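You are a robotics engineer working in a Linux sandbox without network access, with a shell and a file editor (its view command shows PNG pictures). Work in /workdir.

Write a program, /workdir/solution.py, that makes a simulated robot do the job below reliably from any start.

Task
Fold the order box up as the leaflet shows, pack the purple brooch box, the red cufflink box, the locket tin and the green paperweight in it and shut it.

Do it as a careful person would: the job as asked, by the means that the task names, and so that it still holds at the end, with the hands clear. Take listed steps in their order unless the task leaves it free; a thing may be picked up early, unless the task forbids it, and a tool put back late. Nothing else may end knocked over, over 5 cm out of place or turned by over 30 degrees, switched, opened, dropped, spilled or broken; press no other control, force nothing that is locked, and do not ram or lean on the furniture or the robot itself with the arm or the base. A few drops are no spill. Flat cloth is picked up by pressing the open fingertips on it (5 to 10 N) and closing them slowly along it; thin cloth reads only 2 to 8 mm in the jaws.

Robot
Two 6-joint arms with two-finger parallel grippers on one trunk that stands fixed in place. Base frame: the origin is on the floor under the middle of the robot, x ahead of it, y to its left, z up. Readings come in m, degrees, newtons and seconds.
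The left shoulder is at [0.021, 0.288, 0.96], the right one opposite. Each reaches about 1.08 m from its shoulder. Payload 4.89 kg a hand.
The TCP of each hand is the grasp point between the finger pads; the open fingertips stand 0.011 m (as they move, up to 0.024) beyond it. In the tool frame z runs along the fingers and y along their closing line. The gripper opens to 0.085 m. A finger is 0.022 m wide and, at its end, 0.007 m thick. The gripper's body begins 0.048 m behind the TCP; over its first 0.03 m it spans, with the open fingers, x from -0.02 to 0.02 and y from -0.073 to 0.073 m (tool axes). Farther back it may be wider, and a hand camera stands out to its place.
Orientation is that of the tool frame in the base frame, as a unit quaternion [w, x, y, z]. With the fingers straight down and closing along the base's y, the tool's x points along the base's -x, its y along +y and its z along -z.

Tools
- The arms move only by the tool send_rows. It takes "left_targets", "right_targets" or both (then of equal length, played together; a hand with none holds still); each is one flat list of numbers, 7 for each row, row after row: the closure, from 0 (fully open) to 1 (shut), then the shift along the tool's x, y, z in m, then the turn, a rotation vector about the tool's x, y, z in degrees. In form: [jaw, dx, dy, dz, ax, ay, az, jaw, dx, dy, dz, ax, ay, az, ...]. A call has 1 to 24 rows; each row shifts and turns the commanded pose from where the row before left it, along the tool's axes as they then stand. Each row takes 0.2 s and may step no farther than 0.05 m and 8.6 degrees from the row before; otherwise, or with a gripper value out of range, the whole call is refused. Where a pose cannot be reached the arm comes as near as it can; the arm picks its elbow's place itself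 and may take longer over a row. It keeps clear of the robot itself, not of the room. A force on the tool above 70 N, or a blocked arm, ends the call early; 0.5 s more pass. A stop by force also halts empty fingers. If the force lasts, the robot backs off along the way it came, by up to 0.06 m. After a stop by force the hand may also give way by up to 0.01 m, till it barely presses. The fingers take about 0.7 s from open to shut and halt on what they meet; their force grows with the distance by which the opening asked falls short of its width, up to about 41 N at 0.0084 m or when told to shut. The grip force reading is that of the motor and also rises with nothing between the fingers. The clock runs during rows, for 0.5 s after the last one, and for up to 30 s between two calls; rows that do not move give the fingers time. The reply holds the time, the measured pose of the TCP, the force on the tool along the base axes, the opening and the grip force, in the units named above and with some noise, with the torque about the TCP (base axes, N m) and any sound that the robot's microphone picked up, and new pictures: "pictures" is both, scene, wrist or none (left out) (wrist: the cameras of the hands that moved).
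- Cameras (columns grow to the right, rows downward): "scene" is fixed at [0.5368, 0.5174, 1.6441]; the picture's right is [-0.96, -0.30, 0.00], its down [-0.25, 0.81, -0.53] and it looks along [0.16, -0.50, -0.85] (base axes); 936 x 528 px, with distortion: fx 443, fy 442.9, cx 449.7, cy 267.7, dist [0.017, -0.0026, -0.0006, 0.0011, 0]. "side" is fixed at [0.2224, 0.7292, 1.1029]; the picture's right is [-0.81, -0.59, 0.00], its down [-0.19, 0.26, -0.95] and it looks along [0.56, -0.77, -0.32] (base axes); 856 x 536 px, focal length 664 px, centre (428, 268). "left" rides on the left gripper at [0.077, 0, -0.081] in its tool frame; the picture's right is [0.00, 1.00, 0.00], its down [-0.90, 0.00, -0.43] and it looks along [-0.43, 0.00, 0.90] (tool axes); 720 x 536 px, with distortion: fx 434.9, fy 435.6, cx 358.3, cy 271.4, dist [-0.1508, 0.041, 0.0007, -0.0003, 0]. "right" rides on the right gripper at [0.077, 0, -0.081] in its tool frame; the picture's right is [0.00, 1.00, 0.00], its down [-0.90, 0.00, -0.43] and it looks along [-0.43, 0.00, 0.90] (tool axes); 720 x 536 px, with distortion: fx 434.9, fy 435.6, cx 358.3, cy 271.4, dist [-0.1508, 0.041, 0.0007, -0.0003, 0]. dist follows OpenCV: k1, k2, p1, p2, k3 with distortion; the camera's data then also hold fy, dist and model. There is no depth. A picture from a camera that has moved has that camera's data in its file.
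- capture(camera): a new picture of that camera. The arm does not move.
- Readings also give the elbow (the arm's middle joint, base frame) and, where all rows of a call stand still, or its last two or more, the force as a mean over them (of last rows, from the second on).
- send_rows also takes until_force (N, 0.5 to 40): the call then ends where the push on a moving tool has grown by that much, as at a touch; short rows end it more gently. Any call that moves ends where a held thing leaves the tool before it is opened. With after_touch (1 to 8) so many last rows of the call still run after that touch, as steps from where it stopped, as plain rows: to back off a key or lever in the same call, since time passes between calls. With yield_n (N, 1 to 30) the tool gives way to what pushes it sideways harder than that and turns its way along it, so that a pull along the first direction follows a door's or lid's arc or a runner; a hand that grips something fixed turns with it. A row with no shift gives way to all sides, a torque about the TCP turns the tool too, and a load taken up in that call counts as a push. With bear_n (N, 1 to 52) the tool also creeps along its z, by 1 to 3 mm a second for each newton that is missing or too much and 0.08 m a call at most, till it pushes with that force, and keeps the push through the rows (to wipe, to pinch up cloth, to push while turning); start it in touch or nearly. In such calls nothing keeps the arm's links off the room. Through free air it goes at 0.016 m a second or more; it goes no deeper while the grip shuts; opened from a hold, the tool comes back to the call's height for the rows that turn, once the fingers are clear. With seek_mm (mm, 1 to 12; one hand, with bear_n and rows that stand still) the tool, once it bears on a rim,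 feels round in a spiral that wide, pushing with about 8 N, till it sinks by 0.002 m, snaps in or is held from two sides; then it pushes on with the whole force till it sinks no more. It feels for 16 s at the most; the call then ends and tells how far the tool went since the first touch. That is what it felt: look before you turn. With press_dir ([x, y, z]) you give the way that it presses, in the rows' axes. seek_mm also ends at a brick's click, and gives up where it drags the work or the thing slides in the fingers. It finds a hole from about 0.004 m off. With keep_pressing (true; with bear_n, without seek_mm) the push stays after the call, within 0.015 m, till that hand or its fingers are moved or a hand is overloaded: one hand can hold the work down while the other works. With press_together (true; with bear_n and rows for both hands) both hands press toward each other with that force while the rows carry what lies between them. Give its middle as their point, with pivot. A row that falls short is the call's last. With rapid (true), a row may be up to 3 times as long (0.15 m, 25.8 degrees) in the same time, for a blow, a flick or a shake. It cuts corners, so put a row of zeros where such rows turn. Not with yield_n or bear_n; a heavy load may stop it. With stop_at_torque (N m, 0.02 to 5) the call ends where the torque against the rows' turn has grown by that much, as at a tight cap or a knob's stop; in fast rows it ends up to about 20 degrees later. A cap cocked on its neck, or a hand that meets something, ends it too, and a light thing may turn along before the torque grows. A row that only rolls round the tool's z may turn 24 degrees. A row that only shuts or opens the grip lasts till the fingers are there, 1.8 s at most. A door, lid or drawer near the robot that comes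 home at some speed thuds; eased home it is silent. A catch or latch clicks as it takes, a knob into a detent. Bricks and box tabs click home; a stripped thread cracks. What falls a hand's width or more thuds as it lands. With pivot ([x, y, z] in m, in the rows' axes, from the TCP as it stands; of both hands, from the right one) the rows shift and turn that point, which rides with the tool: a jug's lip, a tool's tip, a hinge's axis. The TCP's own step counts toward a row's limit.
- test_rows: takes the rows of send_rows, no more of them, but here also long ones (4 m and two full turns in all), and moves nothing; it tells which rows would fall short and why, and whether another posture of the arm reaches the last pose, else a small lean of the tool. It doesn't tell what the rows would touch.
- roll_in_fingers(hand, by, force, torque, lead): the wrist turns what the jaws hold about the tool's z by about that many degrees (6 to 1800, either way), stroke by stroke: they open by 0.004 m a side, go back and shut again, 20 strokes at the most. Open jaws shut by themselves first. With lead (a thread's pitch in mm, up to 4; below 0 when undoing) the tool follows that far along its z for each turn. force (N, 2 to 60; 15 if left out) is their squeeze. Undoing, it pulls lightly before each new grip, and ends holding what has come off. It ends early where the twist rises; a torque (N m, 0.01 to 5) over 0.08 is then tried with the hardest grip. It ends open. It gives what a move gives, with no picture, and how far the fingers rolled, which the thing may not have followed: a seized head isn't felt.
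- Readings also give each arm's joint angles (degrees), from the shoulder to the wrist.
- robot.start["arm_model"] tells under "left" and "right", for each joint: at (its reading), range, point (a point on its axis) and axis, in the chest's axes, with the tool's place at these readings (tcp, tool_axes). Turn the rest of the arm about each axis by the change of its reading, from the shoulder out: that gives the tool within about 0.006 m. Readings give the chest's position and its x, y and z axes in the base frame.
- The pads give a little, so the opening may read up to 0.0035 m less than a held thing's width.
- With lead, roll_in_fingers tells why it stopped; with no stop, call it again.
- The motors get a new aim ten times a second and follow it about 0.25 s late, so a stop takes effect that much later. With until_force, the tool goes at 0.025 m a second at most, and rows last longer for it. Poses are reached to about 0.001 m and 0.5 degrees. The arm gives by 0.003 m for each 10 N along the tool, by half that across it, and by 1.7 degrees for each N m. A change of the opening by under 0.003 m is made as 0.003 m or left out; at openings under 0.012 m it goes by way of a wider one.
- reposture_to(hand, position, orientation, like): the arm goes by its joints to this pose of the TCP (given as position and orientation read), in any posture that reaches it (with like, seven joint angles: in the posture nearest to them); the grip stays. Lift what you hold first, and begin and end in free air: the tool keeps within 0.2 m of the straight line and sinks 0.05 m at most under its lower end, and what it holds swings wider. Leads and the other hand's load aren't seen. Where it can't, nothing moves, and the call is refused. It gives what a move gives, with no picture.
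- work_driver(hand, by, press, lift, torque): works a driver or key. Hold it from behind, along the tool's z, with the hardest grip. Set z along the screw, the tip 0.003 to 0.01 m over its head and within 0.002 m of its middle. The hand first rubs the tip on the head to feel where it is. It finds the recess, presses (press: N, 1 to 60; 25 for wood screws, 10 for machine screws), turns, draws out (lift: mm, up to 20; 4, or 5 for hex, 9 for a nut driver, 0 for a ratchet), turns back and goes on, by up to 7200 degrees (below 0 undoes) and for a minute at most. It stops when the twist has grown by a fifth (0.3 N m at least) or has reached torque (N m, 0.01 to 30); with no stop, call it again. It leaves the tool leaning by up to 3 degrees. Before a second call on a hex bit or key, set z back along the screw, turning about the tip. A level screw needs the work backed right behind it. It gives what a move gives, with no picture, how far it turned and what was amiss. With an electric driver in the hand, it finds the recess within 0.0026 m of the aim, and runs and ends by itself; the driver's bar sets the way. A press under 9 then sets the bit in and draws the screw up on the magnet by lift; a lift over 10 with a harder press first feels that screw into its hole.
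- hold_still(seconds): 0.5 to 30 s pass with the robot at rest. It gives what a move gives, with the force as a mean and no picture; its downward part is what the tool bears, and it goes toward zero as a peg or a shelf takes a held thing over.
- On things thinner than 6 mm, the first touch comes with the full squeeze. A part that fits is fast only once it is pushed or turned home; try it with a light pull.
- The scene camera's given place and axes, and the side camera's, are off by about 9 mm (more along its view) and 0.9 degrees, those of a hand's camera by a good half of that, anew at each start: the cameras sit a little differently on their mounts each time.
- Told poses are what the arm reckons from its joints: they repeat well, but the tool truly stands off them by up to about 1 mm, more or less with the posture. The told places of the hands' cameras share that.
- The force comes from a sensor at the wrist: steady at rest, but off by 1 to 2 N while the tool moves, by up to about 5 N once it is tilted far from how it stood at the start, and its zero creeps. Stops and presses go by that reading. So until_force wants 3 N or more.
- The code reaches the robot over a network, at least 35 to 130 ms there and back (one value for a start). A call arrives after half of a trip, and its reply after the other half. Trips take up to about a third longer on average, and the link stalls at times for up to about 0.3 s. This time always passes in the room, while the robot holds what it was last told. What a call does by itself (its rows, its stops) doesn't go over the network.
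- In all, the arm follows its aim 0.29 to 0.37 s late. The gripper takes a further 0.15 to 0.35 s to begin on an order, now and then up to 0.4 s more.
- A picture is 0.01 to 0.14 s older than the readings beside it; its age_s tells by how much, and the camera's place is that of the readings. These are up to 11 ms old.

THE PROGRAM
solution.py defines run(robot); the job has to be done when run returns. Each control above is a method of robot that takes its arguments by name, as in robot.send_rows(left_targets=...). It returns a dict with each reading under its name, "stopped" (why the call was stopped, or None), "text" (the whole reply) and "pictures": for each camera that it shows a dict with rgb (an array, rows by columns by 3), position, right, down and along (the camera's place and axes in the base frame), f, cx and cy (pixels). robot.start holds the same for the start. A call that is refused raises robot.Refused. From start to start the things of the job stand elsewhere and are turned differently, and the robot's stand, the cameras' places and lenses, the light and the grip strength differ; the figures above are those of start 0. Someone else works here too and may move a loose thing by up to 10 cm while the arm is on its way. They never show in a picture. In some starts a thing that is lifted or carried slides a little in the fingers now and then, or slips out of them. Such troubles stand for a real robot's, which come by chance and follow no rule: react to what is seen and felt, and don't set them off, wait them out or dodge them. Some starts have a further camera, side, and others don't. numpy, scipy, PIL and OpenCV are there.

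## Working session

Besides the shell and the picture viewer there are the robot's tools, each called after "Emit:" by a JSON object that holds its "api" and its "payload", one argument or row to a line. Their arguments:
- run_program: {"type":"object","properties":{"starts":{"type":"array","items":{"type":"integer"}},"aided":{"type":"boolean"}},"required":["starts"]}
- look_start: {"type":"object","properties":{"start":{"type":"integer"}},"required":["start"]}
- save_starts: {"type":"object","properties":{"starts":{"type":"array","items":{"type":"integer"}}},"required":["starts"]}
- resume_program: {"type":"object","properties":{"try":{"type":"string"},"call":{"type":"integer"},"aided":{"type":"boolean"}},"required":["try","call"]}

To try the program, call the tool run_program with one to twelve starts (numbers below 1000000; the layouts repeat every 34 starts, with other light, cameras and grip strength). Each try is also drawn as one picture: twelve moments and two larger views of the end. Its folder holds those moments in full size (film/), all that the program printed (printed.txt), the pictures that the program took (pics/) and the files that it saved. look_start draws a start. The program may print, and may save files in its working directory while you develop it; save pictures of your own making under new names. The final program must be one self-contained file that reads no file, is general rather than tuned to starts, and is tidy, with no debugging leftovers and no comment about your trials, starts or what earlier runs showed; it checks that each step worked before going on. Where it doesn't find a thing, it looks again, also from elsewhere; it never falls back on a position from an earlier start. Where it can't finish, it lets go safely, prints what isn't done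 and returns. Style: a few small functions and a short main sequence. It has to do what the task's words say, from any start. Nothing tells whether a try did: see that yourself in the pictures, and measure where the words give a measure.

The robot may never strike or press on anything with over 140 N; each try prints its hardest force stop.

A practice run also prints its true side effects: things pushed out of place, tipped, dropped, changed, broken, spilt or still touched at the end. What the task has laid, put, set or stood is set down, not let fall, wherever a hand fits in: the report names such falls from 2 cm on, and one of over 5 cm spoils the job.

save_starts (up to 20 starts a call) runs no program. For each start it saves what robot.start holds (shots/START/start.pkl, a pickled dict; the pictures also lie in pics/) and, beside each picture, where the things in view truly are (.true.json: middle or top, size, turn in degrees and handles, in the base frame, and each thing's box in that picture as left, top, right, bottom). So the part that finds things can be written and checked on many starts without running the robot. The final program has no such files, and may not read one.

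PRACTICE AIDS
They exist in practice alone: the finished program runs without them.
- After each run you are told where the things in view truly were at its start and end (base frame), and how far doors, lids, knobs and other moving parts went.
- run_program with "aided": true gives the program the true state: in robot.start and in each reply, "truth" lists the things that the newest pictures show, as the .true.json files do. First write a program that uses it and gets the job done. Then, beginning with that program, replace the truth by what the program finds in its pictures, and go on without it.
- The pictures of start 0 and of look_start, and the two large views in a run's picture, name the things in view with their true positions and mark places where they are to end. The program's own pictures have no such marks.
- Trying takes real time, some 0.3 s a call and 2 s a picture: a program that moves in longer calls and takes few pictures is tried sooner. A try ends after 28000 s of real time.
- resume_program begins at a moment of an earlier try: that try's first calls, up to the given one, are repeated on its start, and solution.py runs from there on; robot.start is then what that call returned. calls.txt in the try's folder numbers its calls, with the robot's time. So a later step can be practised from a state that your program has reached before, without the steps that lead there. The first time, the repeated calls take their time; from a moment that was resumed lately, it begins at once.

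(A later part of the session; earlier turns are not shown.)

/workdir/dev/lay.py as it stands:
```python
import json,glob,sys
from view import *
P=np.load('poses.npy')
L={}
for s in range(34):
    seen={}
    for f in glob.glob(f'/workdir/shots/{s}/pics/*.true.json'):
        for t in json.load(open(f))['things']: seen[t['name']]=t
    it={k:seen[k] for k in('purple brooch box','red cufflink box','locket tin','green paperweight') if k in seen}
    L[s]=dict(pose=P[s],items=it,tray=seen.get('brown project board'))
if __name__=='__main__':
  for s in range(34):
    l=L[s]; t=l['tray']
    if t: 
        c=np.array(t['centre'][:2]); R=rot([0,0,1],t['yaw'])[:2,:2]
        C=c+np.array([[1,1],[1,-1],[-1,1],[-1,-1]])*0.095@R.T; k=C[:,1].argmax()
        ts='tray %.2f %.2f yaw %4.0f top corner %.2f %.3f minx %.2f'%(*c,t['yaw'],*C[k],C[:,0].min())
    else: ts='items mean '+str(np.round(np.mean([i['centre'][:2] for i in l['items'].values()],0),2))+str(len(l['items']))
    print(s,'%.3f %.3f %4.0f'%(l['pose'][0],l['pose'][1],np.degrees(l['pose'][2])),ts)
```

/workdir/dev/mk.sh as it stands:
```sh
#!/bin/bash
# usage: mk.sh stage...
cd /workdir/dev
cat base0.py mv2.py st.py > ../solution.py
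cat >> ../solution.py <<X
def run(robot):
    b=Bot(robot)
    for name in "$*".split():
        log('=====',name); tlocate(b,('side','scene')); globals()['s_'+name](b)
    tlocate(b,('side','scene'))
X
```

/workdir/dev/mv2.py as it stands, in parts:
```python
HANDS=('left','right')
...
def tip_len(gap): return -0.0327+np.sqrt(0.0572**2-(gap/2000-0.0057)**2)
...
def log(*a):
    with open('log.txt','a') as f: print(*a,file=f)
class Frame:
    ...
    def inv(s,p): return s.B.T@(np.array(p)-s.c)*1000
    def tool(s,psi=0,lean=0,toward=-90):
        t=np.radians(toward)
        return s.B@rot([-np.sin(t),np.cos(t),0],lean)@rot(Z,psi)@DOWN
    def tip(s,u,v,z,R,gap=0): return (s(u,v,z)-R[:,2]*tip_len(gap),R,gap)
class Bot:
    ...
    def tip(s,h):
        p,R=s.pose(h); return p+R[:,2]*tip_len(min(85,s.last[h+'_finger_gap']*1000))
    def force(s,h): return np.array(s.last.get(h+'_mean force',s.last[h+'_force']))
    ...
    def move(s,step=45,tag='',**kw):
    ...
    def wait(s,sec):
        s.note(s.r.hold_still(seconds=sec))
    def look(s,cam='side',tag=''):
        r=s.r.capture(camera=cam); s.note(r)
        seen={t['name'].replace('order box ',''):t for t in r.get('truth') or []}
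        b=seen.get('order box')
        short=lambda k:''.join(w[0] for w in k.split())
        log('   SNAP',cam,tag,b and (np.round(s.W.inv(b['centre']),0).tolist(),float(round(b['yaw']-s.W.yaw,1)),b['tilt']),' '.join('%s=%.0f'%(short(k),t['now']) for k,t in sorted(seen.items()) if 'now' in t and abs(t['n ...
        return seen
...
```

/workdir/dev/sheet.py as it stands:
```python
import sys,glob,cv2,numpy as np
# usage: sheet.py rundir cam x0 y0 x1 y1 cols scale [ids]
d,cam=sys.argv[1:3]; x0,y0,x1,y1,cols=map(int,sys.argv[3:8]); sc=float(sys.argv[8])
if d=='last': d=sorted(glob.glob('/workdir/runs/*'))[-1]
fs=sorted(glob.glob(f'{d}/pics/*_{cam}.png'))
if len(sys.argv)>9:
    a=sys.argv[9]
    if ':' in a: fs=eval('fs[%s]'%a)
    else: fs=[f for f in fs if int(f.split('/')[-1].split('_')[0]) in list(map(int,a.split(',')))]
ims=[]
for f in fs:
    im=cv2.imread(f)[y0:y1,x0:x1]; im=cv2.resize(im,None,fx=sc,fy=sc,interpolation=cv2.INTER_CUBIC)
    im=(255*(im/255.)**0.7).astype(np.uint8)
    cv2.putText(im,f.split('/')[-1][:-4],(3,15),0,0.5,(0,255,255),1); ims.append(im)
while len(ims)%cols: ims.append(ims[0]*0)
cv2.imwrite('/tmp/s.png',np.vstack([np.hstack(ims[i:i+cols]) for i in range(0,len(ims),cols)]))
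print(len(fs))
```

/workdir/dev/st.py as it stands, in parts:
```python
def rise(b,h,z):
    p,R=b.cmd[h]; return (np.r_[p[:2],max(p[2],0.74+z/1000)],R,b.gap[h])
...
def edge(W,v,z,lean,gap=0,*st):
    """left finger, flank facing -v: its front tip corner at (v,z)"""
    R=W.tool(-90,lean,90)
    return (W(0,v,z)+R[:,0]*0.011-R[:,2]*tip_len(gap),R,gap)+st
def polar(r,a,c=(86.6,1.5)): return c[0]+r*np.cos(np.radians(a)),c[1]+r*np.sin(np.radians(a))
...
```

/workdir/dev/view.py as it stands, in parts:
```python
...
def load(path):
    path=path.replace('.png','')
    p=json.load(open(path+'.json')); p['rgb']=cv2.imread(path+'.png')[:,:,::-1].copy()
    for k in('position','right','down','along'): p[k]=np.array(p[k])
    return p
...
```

```bash
cd /workdir && python3 - <<'E'
s=open('dev/mk.sh').read()
s=s.replace("""    b=Bot(robot)
""","""    b=Bot(robot)
    for h in HANDS:
        if b.force(h)[2]>12:
            b.move(**{h:[(b.cmd[h][0]+Z*0.06,b.cmd[h][1],b.gap[h])]})
""")
open('dev/mk.sh','w').write(s)
E
dev/mk.sh wing2 flap raise
```

```text
(no output)
```

Emit:
{"api": "resume_program", "payload": {
  "try": "025_start0",
  "call": 162,
  "aided": true
}}

```text
start 0: the program ran to its end; ended at 413 s after 73 calls; force stops 0; side effects: none; picture: runs/027_start0/film.png
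truly, at the start (base frame, m): order box middle [0.765, 0.091, 0.741], turned 8.0 degrees; purple brooch box middle [0.797, -0.194, 0.762], turned -19.0 degrees; order box inside top [0.765, 0.092, 0.743], turned 8.0 degrees; red cufflink box middle [0.844, -0.312, 0.762], turned -29.0 degrees; locket tin middle [0.88, -0.229, 0.761], turned -23.0 degrees; green paperweight middle [0.762, -0.276, 0.762], turned -23.0 degrees; order box left back ear middle [0.631, 0.183, 0.741], turned to 0.0 degrees (shut 90.0, open 0.0); order box left side middle [0.647, 0.074, 0.741], turned to 0.0 degrees (shut 90.0, open 0.0); order box left lid wing middle [0.625, 0.293, 0.741], turned to 0.0 degrees (shut 90.0, open 0.0); order box back wall middle [0.749, 0.201, 0.741], turned to -0.0 degrees (shut 90.0, open 0.0); order box left front ear middle [0.663, -0.038, 0.741], turned to -0.0 degrees (shut 90.0, open 0.0); order box lid middle [0.734, 0.306, 0.741], turned to 0.0 degrees (shut 90.0, open 0.0); order box front wall middle [0.781, -0.019, 0.741], turned to -0.0 degrees (shut 90.0, open 0.0); order box wall top middle [0.785, -0.047, 0.741], turned to -0.0 degrees (shut 90.0, open 0.0); order box inner wall middle [0.789, -0.074, 0.741], turned to -0.0 degrees (shut 90.0, open 0.0); order box right back ear middle [0.867, 0.217, 0.741], turned to 0.0 degrees (shut 90.0, open 0.0)
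truly, at the end (base frame, m): order box middle [0.736, 0.037, 0.741], turned 0.0 degrees; purple brooch box middle [0.797, -0.194, 0.762], turned -19.0 degrees; order box inside top [0.736, 0.039, 0.743], turned 0.0 degrees; red cufflink box middle [0.844, -0.312, 0.762], turned -29.0 degrees; locket tin middle [0.88, -0.229, 0.761], turned -23.0 degrees; green paperweight middle [0.762, -0.276, 0.762], turned -23.0 degrees; order box wall top middle [0.736, -0.046, 0.791], turned to 88.9 degrees (shut 90.0, open 0.0); order box inner wall middle [0.736, -0.042, 0.767], turned to 90.3 degrees (shut 90.0, open 0.0); order box front wall middle [0.736, -0.049, 0.766], turned to 89.4 degrees (shut 90.0, open 0.0); order box lid flap middle [0.735, 0.284, 0.901], turned to 49.9 degrees (shut 90.0, open 0.0); order box left front ear middle [0.671, -0.046, 0.765], turned to 89.6 degrees (shut 90.0, open 0.0); order box left side middle [0.642, 0.037, 0.766], turned to 91.2 degrees (shut 90.0, open 0.0); order box right side middle [0.83, 0.038, 0.766], turned to 90.2 degrees (shut 90.0, open 0.0); order box right back ear middle [0.802, 0.119, 0.766], turned to 93.8 degrees (shut 90.0, open 0.0); order box left back ear middle [0.669, 0.118, 0.765], turned to 94.1 degrees (shut 90.0, open 0.0); order box lid middle [0.735, 0.223, 0.827], turned to -0.1 degrees (shut 90.0, open 0.0)
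truly, parts that move: order box left back ear turns from 90 (shut) to 0 (open) degrees: 0 at the start, 0 to 94.3 on the way, 94.1 at the end; order box left side turns from 90 (shut) to 0 (open) degrees: 0 at the start, 0 to 91.3 on the way, 91.2 at the end; order box left lid wing turns from 90 (shut) to 0 (open) degrees: 0 at the start, 0 to 102.8 on the way, 102.6 at the end; order box back wall turns from 90 (shut) to 0 (open) degrees: -0 at the start, -0.2 to 90.7 on the way, 41 at the end; order box left front ear turns from 90 (shut) to 0 (open) degrees: -0 at the start, -0 to 89.6 on the way, 89.6 at the end; order box lid turns from 90 (shut) to 0 (open) degrees: 0 at the start, -0.1 to 13.4 on the way, -0.1 at the end; order box front wall turns from 90 (shut) to 0 (open) degrees: -0 at the start, -0 to 90.4 on the way, 89.4 at the end; order box wall top turns from 90 (shut) to 0 (open) degrees: -0 at the start, -0 to 89.2 on the way, 88.9 at the end
```

```bash
cd /workdir && dev/lg . 190
```

```text
027_start0
 297.6 r tip [744.4 202.7 43.3] err [-3.3 0.1 -23.1] a1.9 F [1.1 -0.1 -0.4] g53.6 
===== wing2
 SNAP side ([736.0, 37.0, 2.0], 0.0, 0) iw=90 lbe=94 llw=103 ls=91 rbe=94 rs=90
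 SNAP scene ([736.0, 37.0, 2.0], 0.0, 0) iw=90 lbe=94 llw=103 ls=91 rbe=94 rs=90
 LOC 0.7363 0.0366 0.1 7
 300.5 l tip [150.1 299.2 110.] err [0.1 -0.8 -0.] a0.4 F [0.3 -0.4 0.3] g0.0 
 303.5 hold r tip [-13.6 164.4 6.5] err [-0.5 -0.2 23.3] a1.5 F [-5.6 -1.5 37.8] g53.6 
 305.6 l tip [151. 192.1 10.5] err [-0.1 0.1 1.] a0.4 F [0.1 -0.4 0.6] g0.0 
 307.2 beside l tip [151.4 191.9 -0.1] err [0.3 -0.1 -0.1] a0.4 F [-0.1 -0.4 0.1] g0.0 
 309.4 edge l tip [142. 192.3 -0.7] err [6.7 0.4 4.5] a1.5 F [20. -1.6 3.2] g0.0 
edge at 40.95904642545122 expected 41 d 7.292379758784556 N 20.097793026655186
 313.9 up l tip [104.5 192.6 34.] err [1.1 0.6 0.5] a0.5 F [4.2 -0.4 0.3] g0.0 
push 4.30002972211013
 318.3 over l tip [70.2 232.3 6.1] err [0.3 0.4 2.] a0.4 F [-0.9 -0.2 5.] g0.0 
 SNAP side over ([1.0, 0.0, 2.0], -0.1, 0) iw=90 lbe=94 llw=103 ls=91 rbe=94 rlw=172 rs=90
 330.7 back l tip [110.5 192.7 91.4] err [0.7 0.8 -0.1] a0.4 F [0.3 -0.1 0.2] g0.0 
 SNAP side ([-0.0, 0.0, 2.0], -0.1, 0) iw=90 lbe=94 llw=103 ls=91 rbe=94 rlw=103 rs=90
 333.0 l tip [110.7 349.1 109.9] err [0.5 -0.8 -0.1] a0.6 F [0.2 -0.3 0.] g0.0 
===== flap
 SNAP side ([-0.0, 0.0, 2.0], -0.1, 0) iw=90 lbe=94 llw=103 ls=91 rbe=94 rlw=103 rs=90
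 SNAP scene ([-0.0, 0.0, 2.0], -0.1, 0) iw=90 lbe=94 llw=103 ls=91 rbe=94 rlw=103 rs=90
 LOC 0.7366 0.0366 0.3 7
 337.2 hold r tip [0.4 175.8 7.] err [2.4 -3.5 23.8] a0.2 F [-4. -12.7 40.1] g53.2 
 339.9 l tip [0.6 359.4 9.] err [0.4 -0.2 -0.5] a0.7 F [0.1 -0.9 0.5] g0.0 
 341.2 beside l tip [1. 359.2 -0.3] err [0.8 -0.4 -0.3] a0.7 F [0.1 0.1 0.1] g0.0 
 343.2 edge l tip [0.9 350.8 -0.6] err [0.6 6.6 2.4] a0.8 F [-2.3 16.6 6.7] g0.0 
 344.6 edge l tip [0.9 350.8 -0.5] err [0.6 8.4 2.5] a1.1 F [-1.5 22.4 6.5] g0.0 
edge at 41.08052815159937 expected 41 d 8.747194818266031 N 22.337988017854364
 349.0 up l tip [0.7 312.9 33.6] err [0.4 0.8 0.1] a0.7 F [0.2 2.9 1.] g0.0 
push 2.7693766965255397
 350.5 over l tip [0.6 306. 33.7] err [0.3 -0.5 0.4] a0.6 F [0.8 3. 1.1] g0.0 
 SNAP side over ([0.0, 0.0, 2.0], -0.3, 0) iw=90 lbe=94 llw=103 ls=91 lf=99 rbe=94 rlw=103 rs=90
 352.8 back l tip [-0.7 345.7 90.7] err [-0.9 0.1 -0.8] a0.6 F [-0.1 -0.7 -0.1] g0.0 
 SNAP side ([0.0, -0.0, 2.0], -0.3, 0) iw=90 lbe=94 llw=103 ls=91 lf=50 rbe=94 rlw=103 rs=90
 355.4 release r tip [-2.4 178.3 100.9] err [-0.5 -0.3 0.1] a0.2 F [2.1 -0.2 -0.9] g49.6 
===== raise
 SNAP side ([0.0, 1.0, 2.0], -0.3, 0) lbe=94 llw=103 ls=91 lf=50 rbe=94 rlw=103 rs=90 wt=89
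 SNAP scene ([0.0, 1.0, 2.0], -0.3, 0) lbe=94 llw=103 ls=91 lf=50 rbe=94 rlw=103 rs=90 wt=89
 LOC 0.7366 0.0376 0.3 7
 361.1 pinch r tip [1.2 -83.1 20.8] err [1.1 0.3 -0.9] a0.4 F [-0.6 0.3 0.1] g9.6 
 363.7 flap l tip [2.4 318.1 39.6] err [2.2 2.1 6.6] a0.7 F [-2. 6.3 17.] g0.0 
 SNAP side ([-1.0, -2.0, 2.0], -0.3, 0) fw=90 iw=92 llw=103 ls=91 lf=76 rbe=94 rlw=103 rs=90 wt=89
 366.5 lift15 l tip [0.5 309.2 58.1] err [0.3 -0.4 -0.2] a0.5 F [0.4 -0.4 0.1] g0.0 
 SNAP side ([-1.0, 0.0, 2.0], -0.3, 0) fw=90 iw=92 llw=103 ls=91 lf=50 rbe=94 rlw=103 rs=90 wt=89
 368.5 lift25 l tip [-0.4 296.1 94.] err [-0.6 0.3 0.] a0.6 F [0.7 -0.3 0.1] g0.0 
 SNAP side ([-1.0, 0.0, 2.0], -0.3, 0) fw=90 iw=92 llw=103 ls=91 lf=50 rbe=94 rlw=103 rs=90 wt=89
 370.6 lift35 l tip [-0.3 276.5 126.4] err [-0.4 0.2 -0.3] a0.5 F [0.4 -0. 0.] g0.0 
 SNAP side ([-1.0, 0.0, 2.0], -0.3, 0) fw=90 iw=92 llw=103 ls=91 lf=50 rbe=94 rlw=103 rs=90 wt=89
 372.7 lift45 l tip [0. 251.6 156.] err [-0.2 0.2 0.7] a0.5 F [0.2 -0. -0.2] g0.0 
 SNAP side ([-1.0, 0.0, 2.0], -0.3, 0) fw=90 iw=92 lbe=94 ls=91 lf=50 rbe=94 rlw=103 rs=90 wt=89
 374.7 lift55 l tip [-0.6 221.6 179.] err [-0.8 -0.4 -0.1] a0.5 F [0.3 -0.1 0.4] g0.0 
 SNAP side ([-1.0, 0.0, 2.0], -0.3, 0) fw=90 iw=92 lbe=94 llw=103 ls=91 rbe=94 rs=90 wt=89
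 378.8 off l tip [2.3 354.9 18.1] err [2.3 0. -0.3] a0.4 F [-0.6 -0.2 0.2] g0.0 
 SNAP side ([-1.0, 0.0, 2.0], -0.3, 0) fw=90 iw=92 llw=103 ls=91 lf=50 rbe=94 rlw=103 rs=90 wt=89
 381.1 push5 l tip [-0.5 295.5 13.] err [-0.5 0.4 -0.1] a0.4 F [-0.8 1.4 0.9] g0.0 
 SNAP side ([-1.0, -1.0, 2.0], -0.3, 0) fw=90 iw=92 llw=103 ls=91 l=6 lf=55 rbe=94 rlw=103 rs=90 wt=89
 383.1 push20 l tip [-0.2 280.7 62.3] err [-0.3 -0.3 0.1] a0.5 F [-1.6 -0.6 0.3] g0.0 
 SNAP side ([-1.0, 0.0, 4.0], -0.3, 1) fw=90 iw=91 llw=103 ls=91 l=10 lf=50 rbe=94 rlw=103 rs=90 wt=89
 385.2 push35 l tip [-0.3 254.3 105.2] err [-0.4 0.3 -0.4] a0.5 F [-1.5 -0.6 -1.1] g0.0 
 SNAP side ([-1.0, 0.0, 4.0], -0.3, 2) fw=90 iw=91 llw=103 ls=91 l=13 lf=50 rbe=94 rlw=103 rs=90 wt=89
 387.3 push50 l tip [-0.5 216.8 139.9] err [-0.5 0.3 0.6] a0.5 F [-1.2 0.2 0.] g0.0 
 SNAP side ([-1.0, 0.0, 4.0], -0.3, 1) fw=90 iw=91 llw=103 ls=91 l=13 lf=50 rbe=94 rlw=103 rs=90 wt=89
 389.4 push65 l tip [-0.2 169.8 157.3] err [-0.3 -0.6 0.4] a0.5 F [-1.6 0.1 0.5] g0.0 
 SNAP side ([-1.0, -1.0, 3.0], -0.3, 1) bw=56 fw=90 iw=91 llw=103 ls=91 l=12 lf=50 rlw=103 rs=90 wt=89
 391.4 push75 l tip [0.4 133.4 139.3] err [0.3 -0.1 0.2] a0.7 F [-1.2 0.2 0.7] g0.0 
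 SNAP side ([-1.0, -1.0, 2.0], -0.3, 0) bw=69 fw=90 iw=91 llw=103 ls=91 l=9 lf=50 rlw=103 rs=90 wt=89
 393.2 push80 l tip [0.3 114.5 102.8] err [0.2 0.2 -0.3] a0.8 F [-1.3 0.8 1.5] g0.0 
 SNAP side ([-1.0, -1.0, 2.0], -0.3, 0) bw=76 fw=90 iw=91 llw=103 l=8 lf=50 rbe=94 rlw=103 rs=90 wt=89
 394.9 push85 l tip [0.3 102.4 70.6] err [0.2 0. 0.2] a0.6 F [-1.1 1.2 1.6] g0.0 
 SNAP side ([-1.0, -1.0, 2.0], -0.3, 0) bw=84 fw=90 iw=91 lbe=94 llw=103 l=6 rbe=94 rlw=103 rs=90 wt=89
 396.2 push90 l tip [-0.3 96.2 61.5] err [-0.4 0.1 0.5] a0.4 F [-0.6 0.9 1.6] g0.0 
 SNAP side ([-1.0, -1.0, 2.0], -0.3, 0) bw=90 fw=90 iw=91 lbe=94 llw=103 l=4 rbe=94 rlw=103 rs=90 wt=89
 397.4 push94 l tip [0.4 92.7 61.2] err [0.3 1.1 0.4] a0.4 F [-1.1 5.1 1.9] g0.0 
 SNAP side ([-1.0, -2.0, 2.0], -0.3, 0) bw=91 fw=90 iw=92 lbe=94 llw=103 l=8 rbe=94 rlw=103 rs=90 wt=89
 410.5 off l tip [0.4 339.9 195.2] err [0.3 -0.3 -1.1] a0.6 F [-0.7 -0.6 0.3] g0.0 
 SNAP side ([-1.0, 0.0, 2.0], -0.3, 0) bw=41 fw=90 iw=91 lbe=94 ls=91 lf=50 rbe=94 rs=90 wt=89
 412.5 let go r tip [-0.7 -83.3 110.3] err [-0.7 0. 0.3] a0.2 F [-0.1 0. 0.8] g30.4 
 SNAP side ([-1.0, -1.0, 1.0], -0.3, 0) bw=41 fw=89 iw=90 lbe=94 ls=91 lf=50 rbe=94 rs=90 wt=89
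 SNAP scene ([-1.0, -1.0, 1.0], -0.3, 0) bw=41 fw=89 iw=90 lbe=94 ls=91 lf=50 rbe=94 rs=90 wt=89
 LOC 0.7356 0.0374 0.4 6
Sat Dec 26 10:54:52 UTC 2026
```

```bash
cd /workdir && python3 dev/sheet.py last side 200 100 700 480 4 0.8 -16:
```

```text
16
```

View /tmp/s.png

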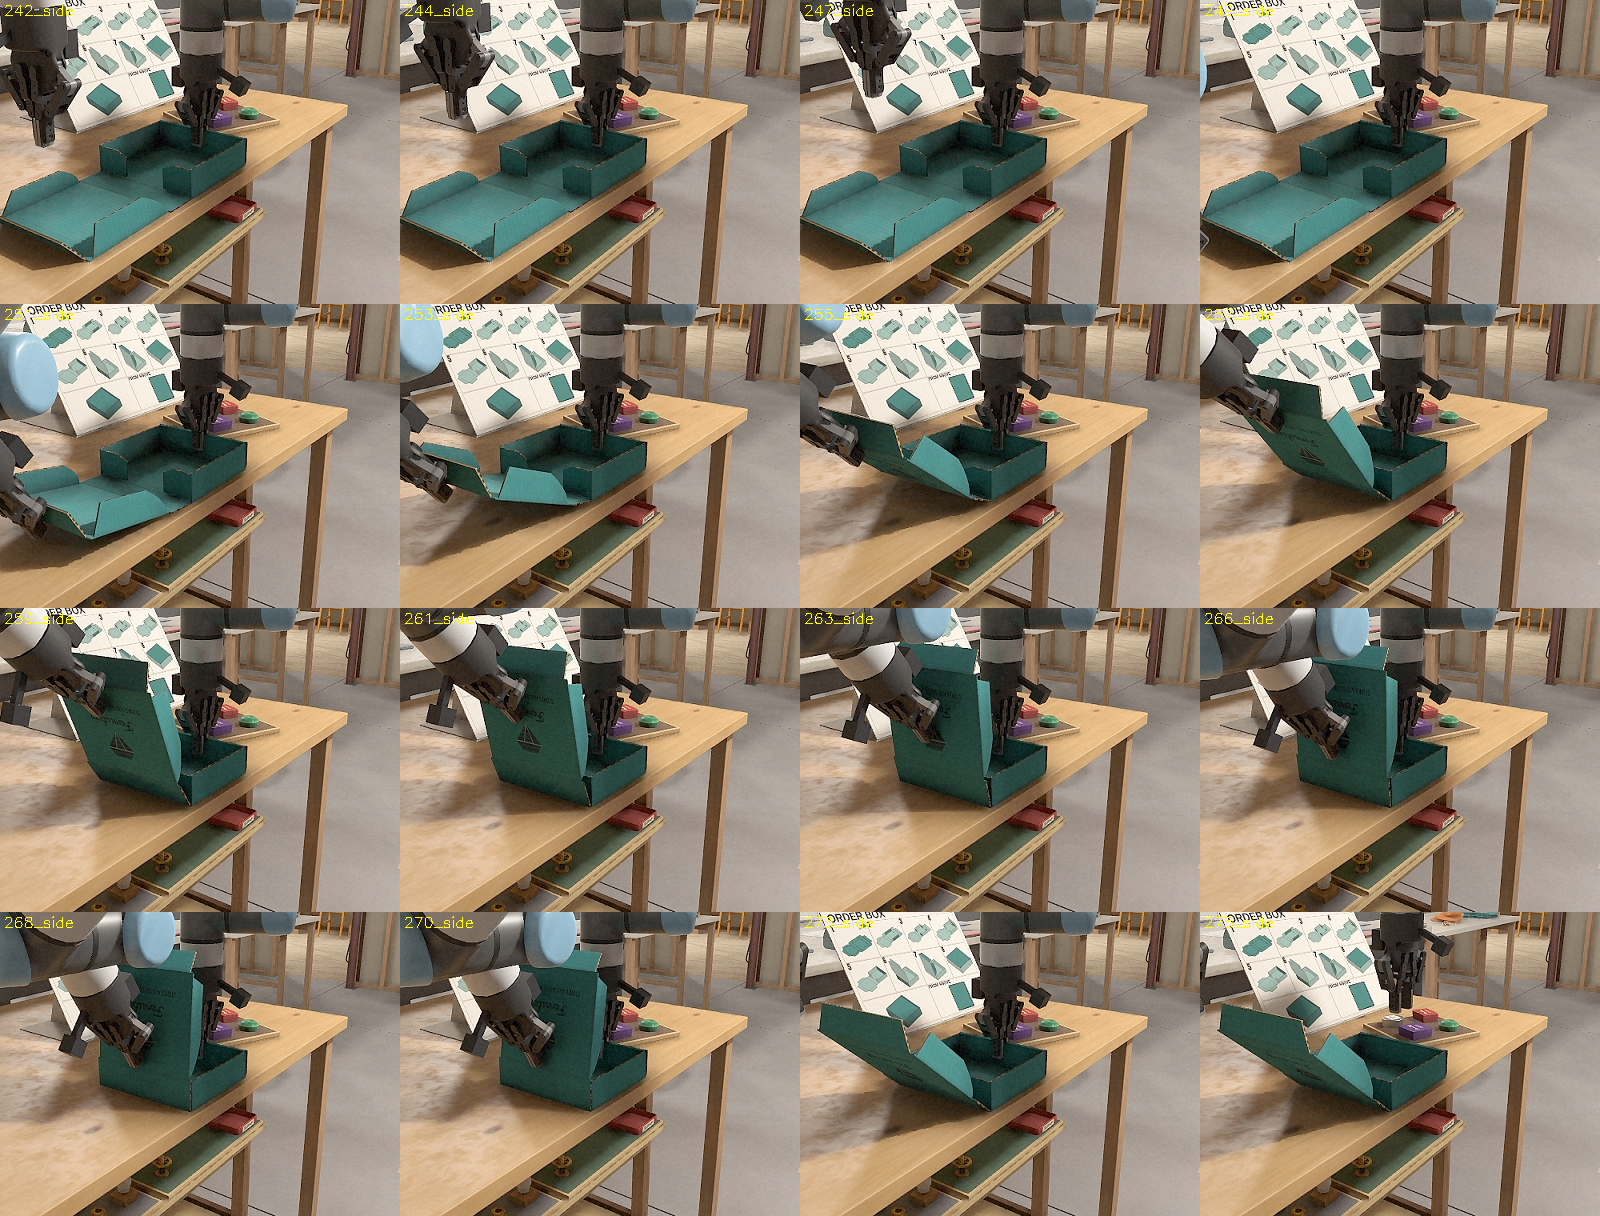

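```bash
cd /workdir && python3 - <<'E'
import json,glob
t=json.load(open(glob.glob('shots/0/pics/*scene.true.json')[0] if glob.glob('shots/0/pics/*scene.true.json') else glob.glob('shots/0/**/*scene*.true.json',recursive=True)[0]))
t=t if isinstance(t,list) else t.get('things',t)
for x in t:
    if 'order box ' not in x['name'] or 'inside' in x['name']: print(x)
E
tail -3 runs/027_start0/calls.txt; cd dev; python3 lay.py | head -40
```

```text
{'name': 'order box', 'centre': [0.765, 0.091, 0.741], 'size': [0.189, 0.173, 0.003], 'yaw': 8.0, 'tilt': 0, 'foot_top_z': [0.74, 0.743], 'box': [362, 265, 456, 341]}
{'name': 'purple brooch box', 'centre': [0.797, -0.194, 0.762], 'size': [0.052, 0.052, 0.02], 'yaw': -19.0, 'tilt': 0, 'foot_top_z': [0.752, 0.772], 'box': [421, 190, 448, 214]}
{'name': 'order box inside', 'top': [0.765, 0.092, 0.743], 'size': [0.162, 0.136], 'yaw': 8.0}
{'name': 'red cufflink box', 'centre': [0.844, -0.312, 0.762], 'size': [0.054, 0.04, 0.02], 'yaw': -29.0, 'tilt': 0, 'foot_top_z': [0.752, 0.772], 'box': [419, 156, 443, 178]}
{'name': 'locket tin', 'centre': [0.88, -0.229, 0.761], 'size': [0.049, 0.049, 0.019], 'yaw': -23.0, 'tilt': 0, 'foot_top_z': [0.752, 0.771], 'box': [400, 177, 419, 195]}
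{'name': 'green paperweight', 'centre': [0.762, -0.276, 0.762], 'size': [0.046, 0.046, 0.021], 'yaw': -23.0, 'tilt': 0, 'foot_top_z': [0.752, 0.773], 'box': [448, 176, 464, 192]}
233 412.5 s send_rows
234 412.6 s capture
235 412.7 s capture
0 0.765 0.091    8 items mean [ 0.82 -0.25]4
1 0.755 0.154  -21 tray 0.77 -0.18 yaw  109 top corner 0.83 -0.063 minx 0.65
2 0.798 0.184   36 items mean [ 0.89 -0.19]4
3 0.788 0.172   18 tray 0.83 -0.15 yaw   12 top corner 0.90 -0.042 minx 0.71
4 0.745 0.188  -33 tray 0.75 -0.18 yaw -136 top corner 0.76 -0.047 minx 0.62
5 0.826 0.175   13 tray 0.77 -0.20 yaw  144 top corner 0.75 -0.065 minx 0.64
6 0.806 0.273  -22 items mean [ 0.83 -0.19]4
7 0.778 0.195   22 items mean [ 0.88 -0.17]4
8 0.769 0.215   24 tray 0.76 -0.14 yaw -157 top corner 0.81 -0.015 minx 0.63
9 0.791 0.187  -35 tray 0.68 -0.16 yaw   95 top corner 0.77 -0.061 minx 0.58
10 0.724 0.113    6 tray 0.72 -0.20 yaw  -88 top corner 0.81 -0.107 minx 0.62
11 0.754 0.038   -7 tray 0.74 -0.35 yaw   46 top corner 0.74 -0.215 minx 0.61
12 0.831 0.215   -7 tray 0.74 -0.20 yaw -140 top corner 0.75 -0.069 minx 0.61
13 0.786 0.167    2 tray 0.85 -0.16 yaw  112 top corner 0.90 -0.035 minx 0.73
14 0.817 0.225  -36 tray 0.77 -0.15 yaw  -94 top corner 0.68 -0.045 minx 0.66
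15 0.803 0.111  -15 tray 0.82 -0.23 yaw  101 top corner 0.90 -0.118 minx 0.71
16 0.777 0.275    5 tray 0.72 -0.08 yaw  -89 top corner 0.81 0.021 minx 0.62
17 0.845 0.166  -11 tray 0.87 -0.27 yaw   34 top corner 0.90 -0.142 minx 0.74
18 0.779 0.373   -4 items mean [ 0.77 -0.14]4
19 0.746 0.034   -2 items mean [ 0.82 -0.3 ]4
20 0.718 0.188   17 tray 0.75 -0.20 yaw   19 top corner 0.81 -0.080 minx 0.63
21 0.784 0.268  -30 tray 0.80 -0.13 yaw  -25 top corner 0.76 -0.004 minx 0.68
22 0.799 0.351  -33 tray 0.81 -0.03 yaw   -6 top corner 0.73 0.078 minx 0.71
23 0.847 0.176  -13 items mean [ 0.9  -0.27]4
24 0.763 0.097    0 tray 0.77 -0.32 yaw  -29 top corner 0.73 -0.189 minx 0.64
25 0.802 0.101   20 tray 0.84 -0.22 yaw  106 top corner 0.90 -0.100 minx 0.72
26 0.725 0.084   14 items mean [ 0.81 -0.22]4
27 0.747 0.149  -15 tray 0.73 -0.23 yaw  147 top corner 0.70 -0.096 minx 0.60
28 0.754 0.015  -23 tray 0.82 -0.32 yaw  -73 top corner 0.88 -0.204 minx 0.70
29 0.775 0.190   -9 tray 0.75 -0.18 yaw  165 top corner 0.68 -0.065 minx 0.63
30 0.813 0.197  -39 tray 0.84 -0.15 yaw -106 top corner 0.78 -0.029 minx 0.72
31 0.801 0.244   30 tray 0.85 -0.15 yaw -147 top corner 0.88 -0.015 minx 0.72
32 0.787 0.142  -36 tray 0.80 -0.21 yaw   35 top corner 0.82 -0.079 minx 0.67
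33 0.736 0.259  -23 tray 0.75 -0.17 yaw -136 top corner 0.75 -0.040 minx 0.62
```

```bash
cd /workdir && cat >> dev/st.py <<'E'
ITEMS={'purple brooch box':(52,20,(-31,35)),'red cufflink box':(40,20,(38,35)),'locket tin':(49,19,(-33,-29)),'green paperweight':(46,21,(34,-29))}
def s_pack(b):
    W=b.W; seen=b.seen
    for name,(w,h,(u,v)) in ITEMS.items():
        t=seen[name]; yaw=t['yaw']
        if 'red' in name: yaw=(yaw+90+90)%180-90
        elif 'purple' in name: yaw=(yaw+45)%90-45
        else: yaw=0
        F=Frame(*t['centre'][:2],yaw); F.c[2]=0.752; R=F.tool(90); Q=W.tool(90)
        up=lambda F,u,v,z,R,g,*st:(F.tip(u,v,z,R,w)[0],R,g)+st
        b.move(right=[rise(b,'right',110),up(F,0,0,110,R,w+22),up(F,0,0,30,R,w+22),up(F,0,0,6,R,w+22,12)]+[up(F,0,0,6,R,w+22)],tag='at')
        b.move(right=[up(F,0,0,6,R,w-10)]*3,tag='grip')
        b.move(right=[up(F,0,0,20,R,w-10,10),up(F,0,0,100,R,w-10)]+[up(F,0,0,100,R,w-10)]*3,tag='lift')
        b.move(right=[up(W,u,v,112,Q,w-10,30),up(W,u,v,25,Q,w-10,25),up(W,u,v,9.5,Q,w-10,6),up(W,u,v,9.5,Q,w-10)],tag='set')
        b.move(right=[up(W,u,v,9.5,Q,w+7)]*3+[up(W,u,v,35,Q,w+7,10),up(W,u,v,110,Q,w+7)],tag='free')
    s=b.look('scene')
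    for n in ITEMS: n in s and log(n,W.inv(s[n]['centre']),s[n]['yaw'])
def lidpt(r,lam,out=1.5):
    t=np.radians(lam); return np.array([86.6-r*np.cos(t)+out*np.sin(t),50.5+r*np.sin(t)+out*np.cos(t)])
def clamp(W,lam,lean,gap,*st,r=78):
    R=W.tool(0,lean,90); p=lidpt(r,lam)
    if lam<lean: p=lidpt(r-7,lam); off=gap/2
    else: off=gap/2+7
    return (W(0,*p)+R[:,1]*off/1000-R[:,2]*tip_len(gap),R,gap)+st
def tuck(W,v,z,*st):
    R=W.tool(90,20)
    return (W(0,v,z)-R[:,0]*0.011-R[:,2]*tip_len(0),R,0)+st
def s_close(b):
    W=b.W
    b.move(right=[rise(b,'right',110),tuck(W,-150,110)])
    b.move(left=[edge(W,*polar(270,25),42),edge(W,*polar(200,28),42,0,20)]+[edge(W,*polar(r,a),lean,0,12) for r,a,lean in((195,38,45),(190,50,45),(180,65,45),(160,78,42))],tag='raise'); b.look()
    for r,lam,lean in((100,90,38),(90,75,30),(80,60,26),(78,50,26)):
        b.move(left=[edge(W,*lidpt(r,lam),lean,0,10)]*2,tag='lam%d'%lam); b.look()
    b.move(left=[clamp(W,50,26,0)],tag='roll'); b.look()
    b.move(left=[clamp(W,50,26,g) for g in range(5,86,5)],tag='open'); b.look()
    for lam in (35,25,18): b.move(left=[clamp(W,lam,26,85,8)]*2,tag='lam%d'%lam); b.look()
    b.move(left=[clamp(W,17,26,77,8)]*4,tag='clamp'); b.look()
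    K=lidpt(163.1,17,0)
    def FP(f):
        t=np.radians(17-f); return K+33*np.array([-np.cos(t),np.sin(t)])+1.5*np.array([np.sin(t),np.cos(t)])
    b.move(right=[tuck(W,*FP(35))],tag='near'); b.look()
    for f in (60,75,90,105): b.move(right=[tuck(W,*FP(f),6)]*2,tag='f%d'%f); b.look()
    b.move(left=[clamp(W,12,21,74,3)]*3,tag='down'); b.look()
    b.move(right=[tuck(W,-100,66,8),tuck(W,-120,110)],tag='off'); b.look()
    b.move(left=[clamp(W,6,16,73,3),clamp(W,0,12,73.5,3)]+[clamp(W,0,12,73.5,3)]*2,tag='down'); b.look()
    b.move(right=[tuck(W,-55,90),tuck(W,-55,62),tuck(W,-55,54,3),tuck(W,-55,54)],tag='press'); b.look()
    b.wait(10)
    b.move(right=[tuck(W,-55,90),tuck(W,-150,120)],tag='off'); b.look()
    b.move(left=[clamp(W,0,12,85,3)]*3+[clamp(W,40,12,85,8)],tag='off'); b.look()
    b.wait(10); b.look()
E
dev/mk.sh pack close
```

```text
(no output)
```

Emit:
{"api": "resume_program", "payload": {
  "try": "027_start0",
  "call": 235,
  "aided": true
}}

```text
start 0: the program ran to its end; ended at 543 s after 75 calls; force stops 0; side effects: order box lid is still touched; picture: runs/028_start0/film.png
truly, at the start (base frame, m): order box middle [0.765, 0.091, 0.741], turned 8.0 degrees; purple brooch box middle [0.797, -0.194, 0.762], turned -19.0 degrees; order box inside top [0.765, 0.092, 0.743], turned 8.0 degrees; red cufflink box middle [0.844, -0.312, 0.762], turned -29.0 degrees; locket tin middle [0.88, -0.229, 0.761], turned -23.0 degrees; green paperweight middle [0.762, -0.276, 0.762], turned -23.0 degrees; order box left back ear middle [0.631, 0.183, 0.741], turned to 0.0 degrees (shut 90.0, open 0.0); order box left side middle [0.647, 0.074, 0.741], turned to 0.0 degrees (shut 90.0, open 0.0); order box left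 lid wing middle [0.625, 0.293, 0.741], turned to 0.0 degrees (shut 90.0, open 0.0); order box back wall middle [0.749, 0.201, 0.741], turned to -0.0 degrees (shut 90.0, open 0.0); order box left front ear middle [0.663, -0.038, 0.741], turned to -0.0 degrees (shut 90.0, open 0.0); order box lid middle [0.734, 0.306, 0.741], turned to 0.0 degrees (shut 90.0, open 0.0); order box front wall middle [0.781, -0.019, 0.741], turned to -0.0 degrees (shut 90.0, open 0.0); order box wall top middle [0.785, -0.047, 0.741], turned to -0.0 degrees (shut 90.0, open 0.0); order box inner wall middle [0.789, -0.074, 0.741], turned to -0.0 degrees (shut 90.0, open 0.0); order box right back ear middle [0.867, 0.217, 0.741], turned to 0.0 degrees (shut 90.0, open 0.0)
truly, at the end (base frame, m): order box middle [0.738, -0.048, 0.741], turned 2.0 degrees; purple brooch box middle [0.706, -0.011, 0.753], turned 2.0 degrees; order box inside top [0.738, -0.046, 0.743], turned 2.0 degrees; red cufflink box middle [0.776, -0.009, 0.753], turned -88.0 degrees; locket tin middle [0.707, -0.073, 0.752], turned -21.0 degrees; green paperweight middle [0.773, -0.073, 0.753], turned -21.0 degrees; order box lid middle [0.735, 0.048, 0.872], turned to 5.1 degrees (shut 90.0, open 0.0); order box wall top middle [0.741, -0.131, 0.791], turned to 88.9 degrees (shut 90.0, open 0.0); order box back wall middle [0.735, 0.042, 0.766], turned to 82.6 degrees (shut 90.0, open 0.0); order box inner wall middle [0.741, -0.128, 0.767], turned to 90.3 degrees (shut 90.0, open 0.0); order box front wall middle [0.741, -0.135, 0.766], turned to 89.4 degrees (shut 90.0, open 0.0); order box right lid wing middle [0.822, 0.033, 0.876], turned to 102.5 degrees (shut 90.0, open 0.0); order box left lid wing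 middle [0.65, 0.027, 0.876], turned to 102.5 degrees (shut 90.0, open 0.0); order box right back ear middle [0.802, 0.036, 0.766], turned to 93.7 degrees (shut 90.0, open 0.0); order box left back ear middle [0.669, 0.031, 0.765], turned to 94.1 degrees (shut 90.0, open 0.0); order box lid flap middle [0.735, 0.039, 0.969], turned to 39.6 degrees (shut 90.0, open 0.0)
truly, parts that move: order box left back ear turns from 90 (shut) to 0 (open) degrees: 0 at the start, 0 to 94.3 on the way, 94.1 at the end; order box left side turns from 90 (shut) to 0 (open) degrees: 0 at the start, 0 to 91.3 on the way, 91.2 at the end; order box left lid wing turns from 90 (shut) to 0 (open) degrees: 0 at the start, 0 to 102.8 on the way, 102.5 at the end; order box back wall turns from 90 (shut) to 0 (open) degrees: -0 at the start, -0.2 to 90.7 on the way, 82.6 at the end; order box left front ear turns from 90 (shut) to 0 (open) degrees: -0 at the start, -0 to -0 on the way, -0 at the end; order box lid turns from 90 (shut) to 0 (open) degrees: 0 at the start, -0.1 to 13.4 on the way, 5.1 at the end; order box front wall turns from 90 (shut) to 0 (open) degrees: -0 at the start, -0 to 90.4 on the way, 89.4 at the end; order box wall top turns from 90 (shut) to 0 (open) degrees: -0 at the start, -0 to 89.2 on the way, 88.9 at the end
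```

```bash
cd /workdir && dev/lg . 190
```

```text
028_start0
===== pack
 SNAP side ([736.0, 37.0, 1.0], 0.0, 0) bw=41 fw=89 iw=90 lbe=94 ls=91 lf=50 rbe=94 rs=90 wt=89
 SNAP scene ([736.0, 37.0, 1.0], 0.0, 0) bw=41 fw=89 iw=90 lbe=94 ls=91 lf=50 rbe=94 rs=90 wt=89
 LOC 0.7356 0.0374 0.4 6
 416.7 at r tip [59.7 -232.1 23.4] err [-0.1 -0.3 -0.2] a0.3 F [-0.6 0.6 0.7] g74.0 
 419.4 grip r tip [59.7 -232.1 17.8] err [-0.1 -0.3 0.] a0.3 F [-0.3 0.8 0.8] g50.8 
 421.6 lift r tip [59.8 -230.9 111.8] err [0. 0.9 0.] a0.3 F [-0.3 0.4 0.4] g50.8 
 425.9 set r tip [-30. 35. 9.3] err [1. 0.1 0.] a0.2 F [0. 0.5 0.3] g50.8 
 428.3 free r tip [-31.1 34.5 111.3] err [-0.2 -0.5 -0.3] a0.1 F [0.3 0.5 0.6] g59.6 
 432.3 at r tip [105.4 -350.4 22.5] err [-0.7 -0.3 0.2] a0.1 F [-0.6 0.1 1.2] g62.8 
 434.2 grip r tip [105.4 -350.3 18.3] err [-0.7 -0.2 0.3] a0.1 F [-0.3 0.6 1.4] g40.0 
 436.4 lift r tip [106.4 -349.7 111.4] err [0.3 0.4 -0.6] a0.1 F [-0.7 0.4 -0.2] g40.0 
 441.6 set r tip [39. 35. 9.2] err [1. 0. -0.3] a0.2 F [-0.1 1.1 1.3] g40.0 
 444.0 free r tip [38.2 34.9 110.6] err [0.2 -0.2 -0.4] a0.2 F [-0.1 1.1 -0.4] g46.8 
 447.5 at r tip [142.1 -267.6 23.6] err [-0.5 -0.3 0.5] a0.3 F [-0.2 0.4 0.3] g70.8 
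 449.5 grip r tip [142.1 -267.5 18.5] err [-0.5 -0.3 0.6] a0.3 F [-0.2 0.7 0.5] g48.8 
 451.7 lift r tip [142.6 -267.4 111.5] err [-0. -0.1 -0.4] a0.3 F [-0.5 0.3 -0.] g48.8 
 456.1 set r tip [-32.2 -27.6 9.4] err [0.8 1.3 -0.] a0.3 F [0.8 1.1 1.9] g48.8 
 458.4 free r tip [-33.8 -29.2 110.3] err [-0.8 -0.3 -1.] a0.3 F [-0.1 0.5 -0.5] g56.0 
 461.8 at r tip [24.8 -313.9 22.3] err [0.4 -0.4 -0.5] a0.1 F [0.4 0.3 1.6] g68.0 
 463.8 grip r tip [24.8 -313.7 18.6] err [0.4 -0.2 0.7] a0.1 F [0.3 0.3 1.6] g45.6 
 465.9 lift r tip [23.7 -313. 111.8] err [-0.7 0.5 -0.1] a0.1 F [-0.5 0.6 -0.5] g45.6 
 470.3 set r tip [34.4 -29.1 9.7] err [0.3 -0.1 0.3] a0.2 F [-0.4 0.7 1.5] g45.6 
 473.1 free r tip [34.5 -28.9 110.7] err [0.4 0.1 -0.6] a0.3 F [-0.4 0.4 0.3] g53.2 
 SNAP scene ([0.0, -0.0, 1.0], -0.4, 0) bw=41 fw=89 iw=90 lbe=94 ls=91 lf=50 rbe=94 rs=90 wt=89
purple brooch box [-31.37230469 34.806587 13.] 0.0
red cufflink box [38.6261886 34.34730782 13.] -90.0
locket tin [-31.77909482 -27.19207849 12.] -23.0
green paperweight [34.2063623 -29.62507009 13.] -23.0
===== close
 SNAP side ([0.0, -0.0, 1.0], -0.4, 0) bw=41 fw=89 iw=90 lbe=94 ls=91 lf=50 rbe=94 rs=90 wt=89
 SNAP scene ([0.0, -0.0, 1.0], -0.4, 0) bw=41 fw=89 iw=90 lbe=94 ls=91 lf=50 rbe=94 rs=90 wt=89
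 LOC 0.7356 0.0374 0.4 6
 475.6 r tip [-1.1 -139.6 113.8] err [-1.2 0. 0.1] a0.1 F [1.6 0.3 0.] g0.0 
 481.0 raise l tip [0.6 128.7 151.] err [0.5 0.7 0.4] a0.3 F [-1.3 -0.3 0.1] g0.0 
 SNAP side ([0.0, -0.0, 1.0], -0.4, 0) bw=76 fw=89 iw=90 lbe=94 llw=103 l=4 lf=50 rbe=94 rlw=103 wt=89
 482.9 lam90 l tip [0.5 96.4 143.5] err [0.4 -0.4 -0.2] a0.2 F [-1.4 -0.1 0.5] g0.0 
 SNAP side ([0.0, -0.0, 1.0], -0.4, 0) bw=87 fw=89 iw=90 lbe=94 llw=103 l=5 lf=50 rbe=94 rlw=103 wt=89
 484.6 lam75 l tip [0.6 74.6 132.5] err [0.6 0.3 0.2] a0.2 F [-1. 0.4 -0.1] g0.0 
 SNAP side ([0.0, -10.0, 1.0], 0.6, 0) bw=91 fw=89 iw=90 lbe=94 llw=103 l=8 lf=50 rbe=94 rlw=103 wt=89
 486.2 lam60 l tip [-0.6 57.6 115.2] err [-0.7 -0.3 -0.5] a0.3 F [-1. 0.8 1.1] g0.0 
 SNAP side ([2.0, -35.0, 1.0], 0.6, 0) bw=89 fw=89 iw=90 lbe=94 llw=103 l=6 lf=50 rbe=94 rlw=103 wt=89
 487.7 lam50 l tip [-0.4 47.4 106.8] err [-0.4 -0.2 0.4] a0.4 F [-0.5 0.5 1.1] g0.0 
 SNAP side ([2.0, -44.0, 1.0], 1.6, 0) bw=90 fw=89 iw=90 lbe=94 llw=103 l=6 lf=50 rbe=94 rlw=103 wt=89
 490.8 roll l tip [0.5 44.5 108.] err [0.5 0.6 -0.1] a0.2 F [-0.9 -0.1 0.6] g0.0 
 SNAP side ([3.0, -46.0, 1.0], 0.6, 0) bw=89 fw=89 iw=90 lbe=94 llw=103 l=6 lf=50 rbe=94 rlw=103 wt=89
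 495.1 open l tip [-0.2 81.9 89.4] err [-0.2 -0.2 -0.1] a0.2 F [-0.5 -0.2 1.2] g85.2 
 SNAP side ([2.0, -52.0, 1.0], 1.6, 0) bw=87 fw=89 iw=90 lbe=94 llw=103 l=5 lf=50 rbe=94 rlw=103 wt=89
 496.7 lam35 l tip [-0.2 67.9 74.9] err [-0.2 -0.1 0.1] a0.3 F [-0.4 0.1 0.6] g85.2 
 SNAP side ([2.0, -61.0, 1.0], 1.6, 0) bw=90 fw=89 iw=90 lbe=94 llw=102 l=6 lf=50 rbe=94 rlw=103 wt=89
 498.2 lam25 l tip [1. 61.6 64.1] err [0.9 0.5 0.9] a0.3 F [-0.6 0.8 1.] g85.2 
 SNAP side ([3.0, -76.0, 1.0], 1.6, 0) bw=86 fw=89 iw=90 lbe=94 llw=102 ls=91 l=5 rbe=94 rlw=103 wt=89
 499.7 lam18 l tip [-0.2 57.9 54.9] err [-0.2 0.2 -0.4] a0.3 F [-1. 0.6 1.4] g85.2 
 SNAP side ([3.0, -76.0, 1.0], 1.6, 0) bw=88 fw=89 iw=90 lbe=94 llw=102 ls=91 l=4 rbe=94 rlw=103 wt=89
 501.4 clamp l tip [-0.4 53.5 55.] err [-0.4 -0.1 -0.7] a0.3 F [-0.7 0.7 0.3] g76.8 
 SNAP side ([3.0, -78.0, 1.0], 2.6, 0) bw=87 fw=89 iw=90 lbe=94 llw=102 ls=91 l=4 rbe=94 rlw=103 wt=89
 502.8 near r tip [0.5 -90.9 93.2] err [0.4 -0. 0.1] a0.1 F [1.3 -0.5 0.7] g0.0 
 SNAP side ([3.0, -78.0, 1.0], 2.6, 0) bw=87 fw=89 iw=90 lbe=94 llw=102 ls=91 l=4 rbe=94 rlw=103 wt=89
 504.4 f60 r tip [0.5 -84. 80.7] err [0.5 0.2 0.2] a0.1 F [1.5 0.3 -0.2] g0.0 
 SNAP side ([3.0, -78.0, 1.0], 2.6, 0) bw=87 fw=89 iw=90 lbe=94 llw=102 ls=91 l=4 rbe=94 rs=90 wt=89
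 505.9 f75 r tip [-0.2 -78.1 74.3] err [-0.3 -0.3 -0.4] a0.1 F [1.5 -0.6 0.2] g0.0 
 SNAP side ([3.0, -78.0, 1.0], 2.6, 0) bw=87 fw=89 iw=90 lbe=94 llw=102 ls=91 l=4 rbe=94 rs=90 wt=89
 507.4 f90 r tip [0.4 -69.8 71.8] err [0.4 0.3 1.] a0.1 F [1. -0.2 0.4] g0.0 
 SNAP side ([3.0, -78.0, 1.0], 2.6, 0) bw=87 fw=89 iw=90 lbe=94 llw=102 ls=91 l=4 rbe=94 rs=90 wt=89
 508.9 f105 r tip [-0.3 -62.2 68.7] err [-0.4 -0.5 -0.3] a0.1 F [0.6 -0.1 -0.5] g0.0 
 SNAP side ([3.0, -78.0, 1.0], 2.6, 0) bw=87 fw=89 iw=90 lbe=94 llw=102 ls=91 l=4 rbe=94 rlw=102 wt=89
 510.4 down l tip [0.4 51.9 54.] err [0.4 -0.1 0.6] a0.3 F [-0.6 1. 0.5] g74.0 
 SNAP side ([3.0, -78.0, 1.0], 2.6, 0) bw=89 fw=89 iw=90 lbe=94 llw=102 ls=91 l=4 rbe=94 rlw=102 wt=89
 512.4 off r tip [0. -110.1 113.] err [-0.1 -0.5 -0.7] a0.2 F [1.6 0.4 -0.4] g0.0 
 SNAP side ([3.0, -78.0, 1.0], 2.6, 0) bw=89 fw=89 iw=90 lbe=94 llw=102 l=4 lf=50 rbe=94 rlw=102 wt=89
 514.5 down l tip [0.4 52.1 45.7] err [0.4 0.6 1.1] a0.3 F [-0.1 3.2 2.9] g74.0 
 SNAP side ([3.0, -78.0, 1.0], 2.6, 0) bw=91 fw=89 iw=90 lbe=94 llw=102 l=12 lf=50 rbe=94 rlw=102 wt=89
 516.8 press r tip [0.2 -43.9 58.] err [0.2 0.7 0.3] a0.1 F [2.3 0.4 -0.4] g0.0 
 SNAP side ([3.0, -84.0, 1.0], 1.6, 0) bw=91 iw=90 lbe=94 llw=102 ls=91 l=8 rbe=94 rlw=102 rs=90 wt=89
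 529.0 off r tip [-0.6 -139.5 124.4] err [-0.7 0.1 0.6] a0.2 F [1.1 0.4 -0.8] g0.0 
 SNAP side ([2.0, -85.0, 1.0], 1.6, 0) bw=91 fw=89 iw=90 lbe=94 llw=102 l=8 lf=39 rbe=94 rlw=102 wt=89
 532.3 off l tip [-0.1 75.5 90.6] err [-0.1 -0.6 -0.8] a0.3 F [-0.2 -0.2 -0.2] g84.8 
 SNAP side ([2.0, -85.0, 1.0], 1.6, 0) bw=83 fw=89 iw=90 lbe=94 llw=102 l=5 lf=40 rbe=94 rlw=102 wt=89
 SNAP side ([2.0, -85.0, 1.0], 1.6, 0) bw=83 fw=89 iw=90 lbe=94 llw=102 l=5 lf=40 rbe=94 rlw=102 wt=89
 SNAP side ([2.0, -85.0, 1.0], 1.6, 0) bw=83 fw=89 iw=90 lbe=94 llw=102 l=5 lf=40 rbe=94 rlw=102 wt=89
 SNAP scene ([2.0, -85.0, 1.0], 1.6, 0) bw=83 fw=89 iw=90 lbe=94 llw=102 ls=91 l=5 lf=40 rbe=94 rlw=102 rs=90 wt=89
 LOC 0.7382 -0.0478 1.9 6
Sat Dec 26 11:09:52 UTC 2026
```

```bash
cd /workdir && grep -n -B1 -A3 " 473.1" runs/028_start0/calls.txt; python3 - <<'E'
s=open('dev/st.py').read()
s=s.replace("""def tuck(W,v,z,*st):
    R=W.tool(90,20)
    return (W(0,v,z)-R[:,0]*0.011-R[:,2]*tip_len(0),R,0)+st""","""def tuck(W,v,z,*st,lean=20,gap=60):
    R=W.tool(90,lean)
    return (W(0,v,z)-R[:,0]*0.011-R[:,2]*tip_len(gap),R,gap)+st""")
s=s.replace("""    b.move(right=[rise(b,'right',110),tuck(W,-150,110)])
""","""    b.move(right=[rise(b,'right',110),tuck(W,-110,110,lean=37),tuck(W,-100,32,lean=37),tuck(W,-88.5,32,4,lean=37)],tag='stop')
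""")
s=s.replace("""    b.move(right=[tuck(W,*FP(35))],tag='near'); b.look()""","""    b.move(right=[tuck(W,-125,40,12,lean=37),tuck(W,-135,110),tuck(W,*FP(30))],tag='near'); b.look()""")
open('dev/st.py','w').write(s)
E
dev/mk.sh close
```

```text
256-256 470.3 s send_rows
257:257 473.1 s send_rows
258:258 473.1 s capture
259-259 473.2 s capture
260-260 473.4 s capture
261-261 475.6 s send_rows
```

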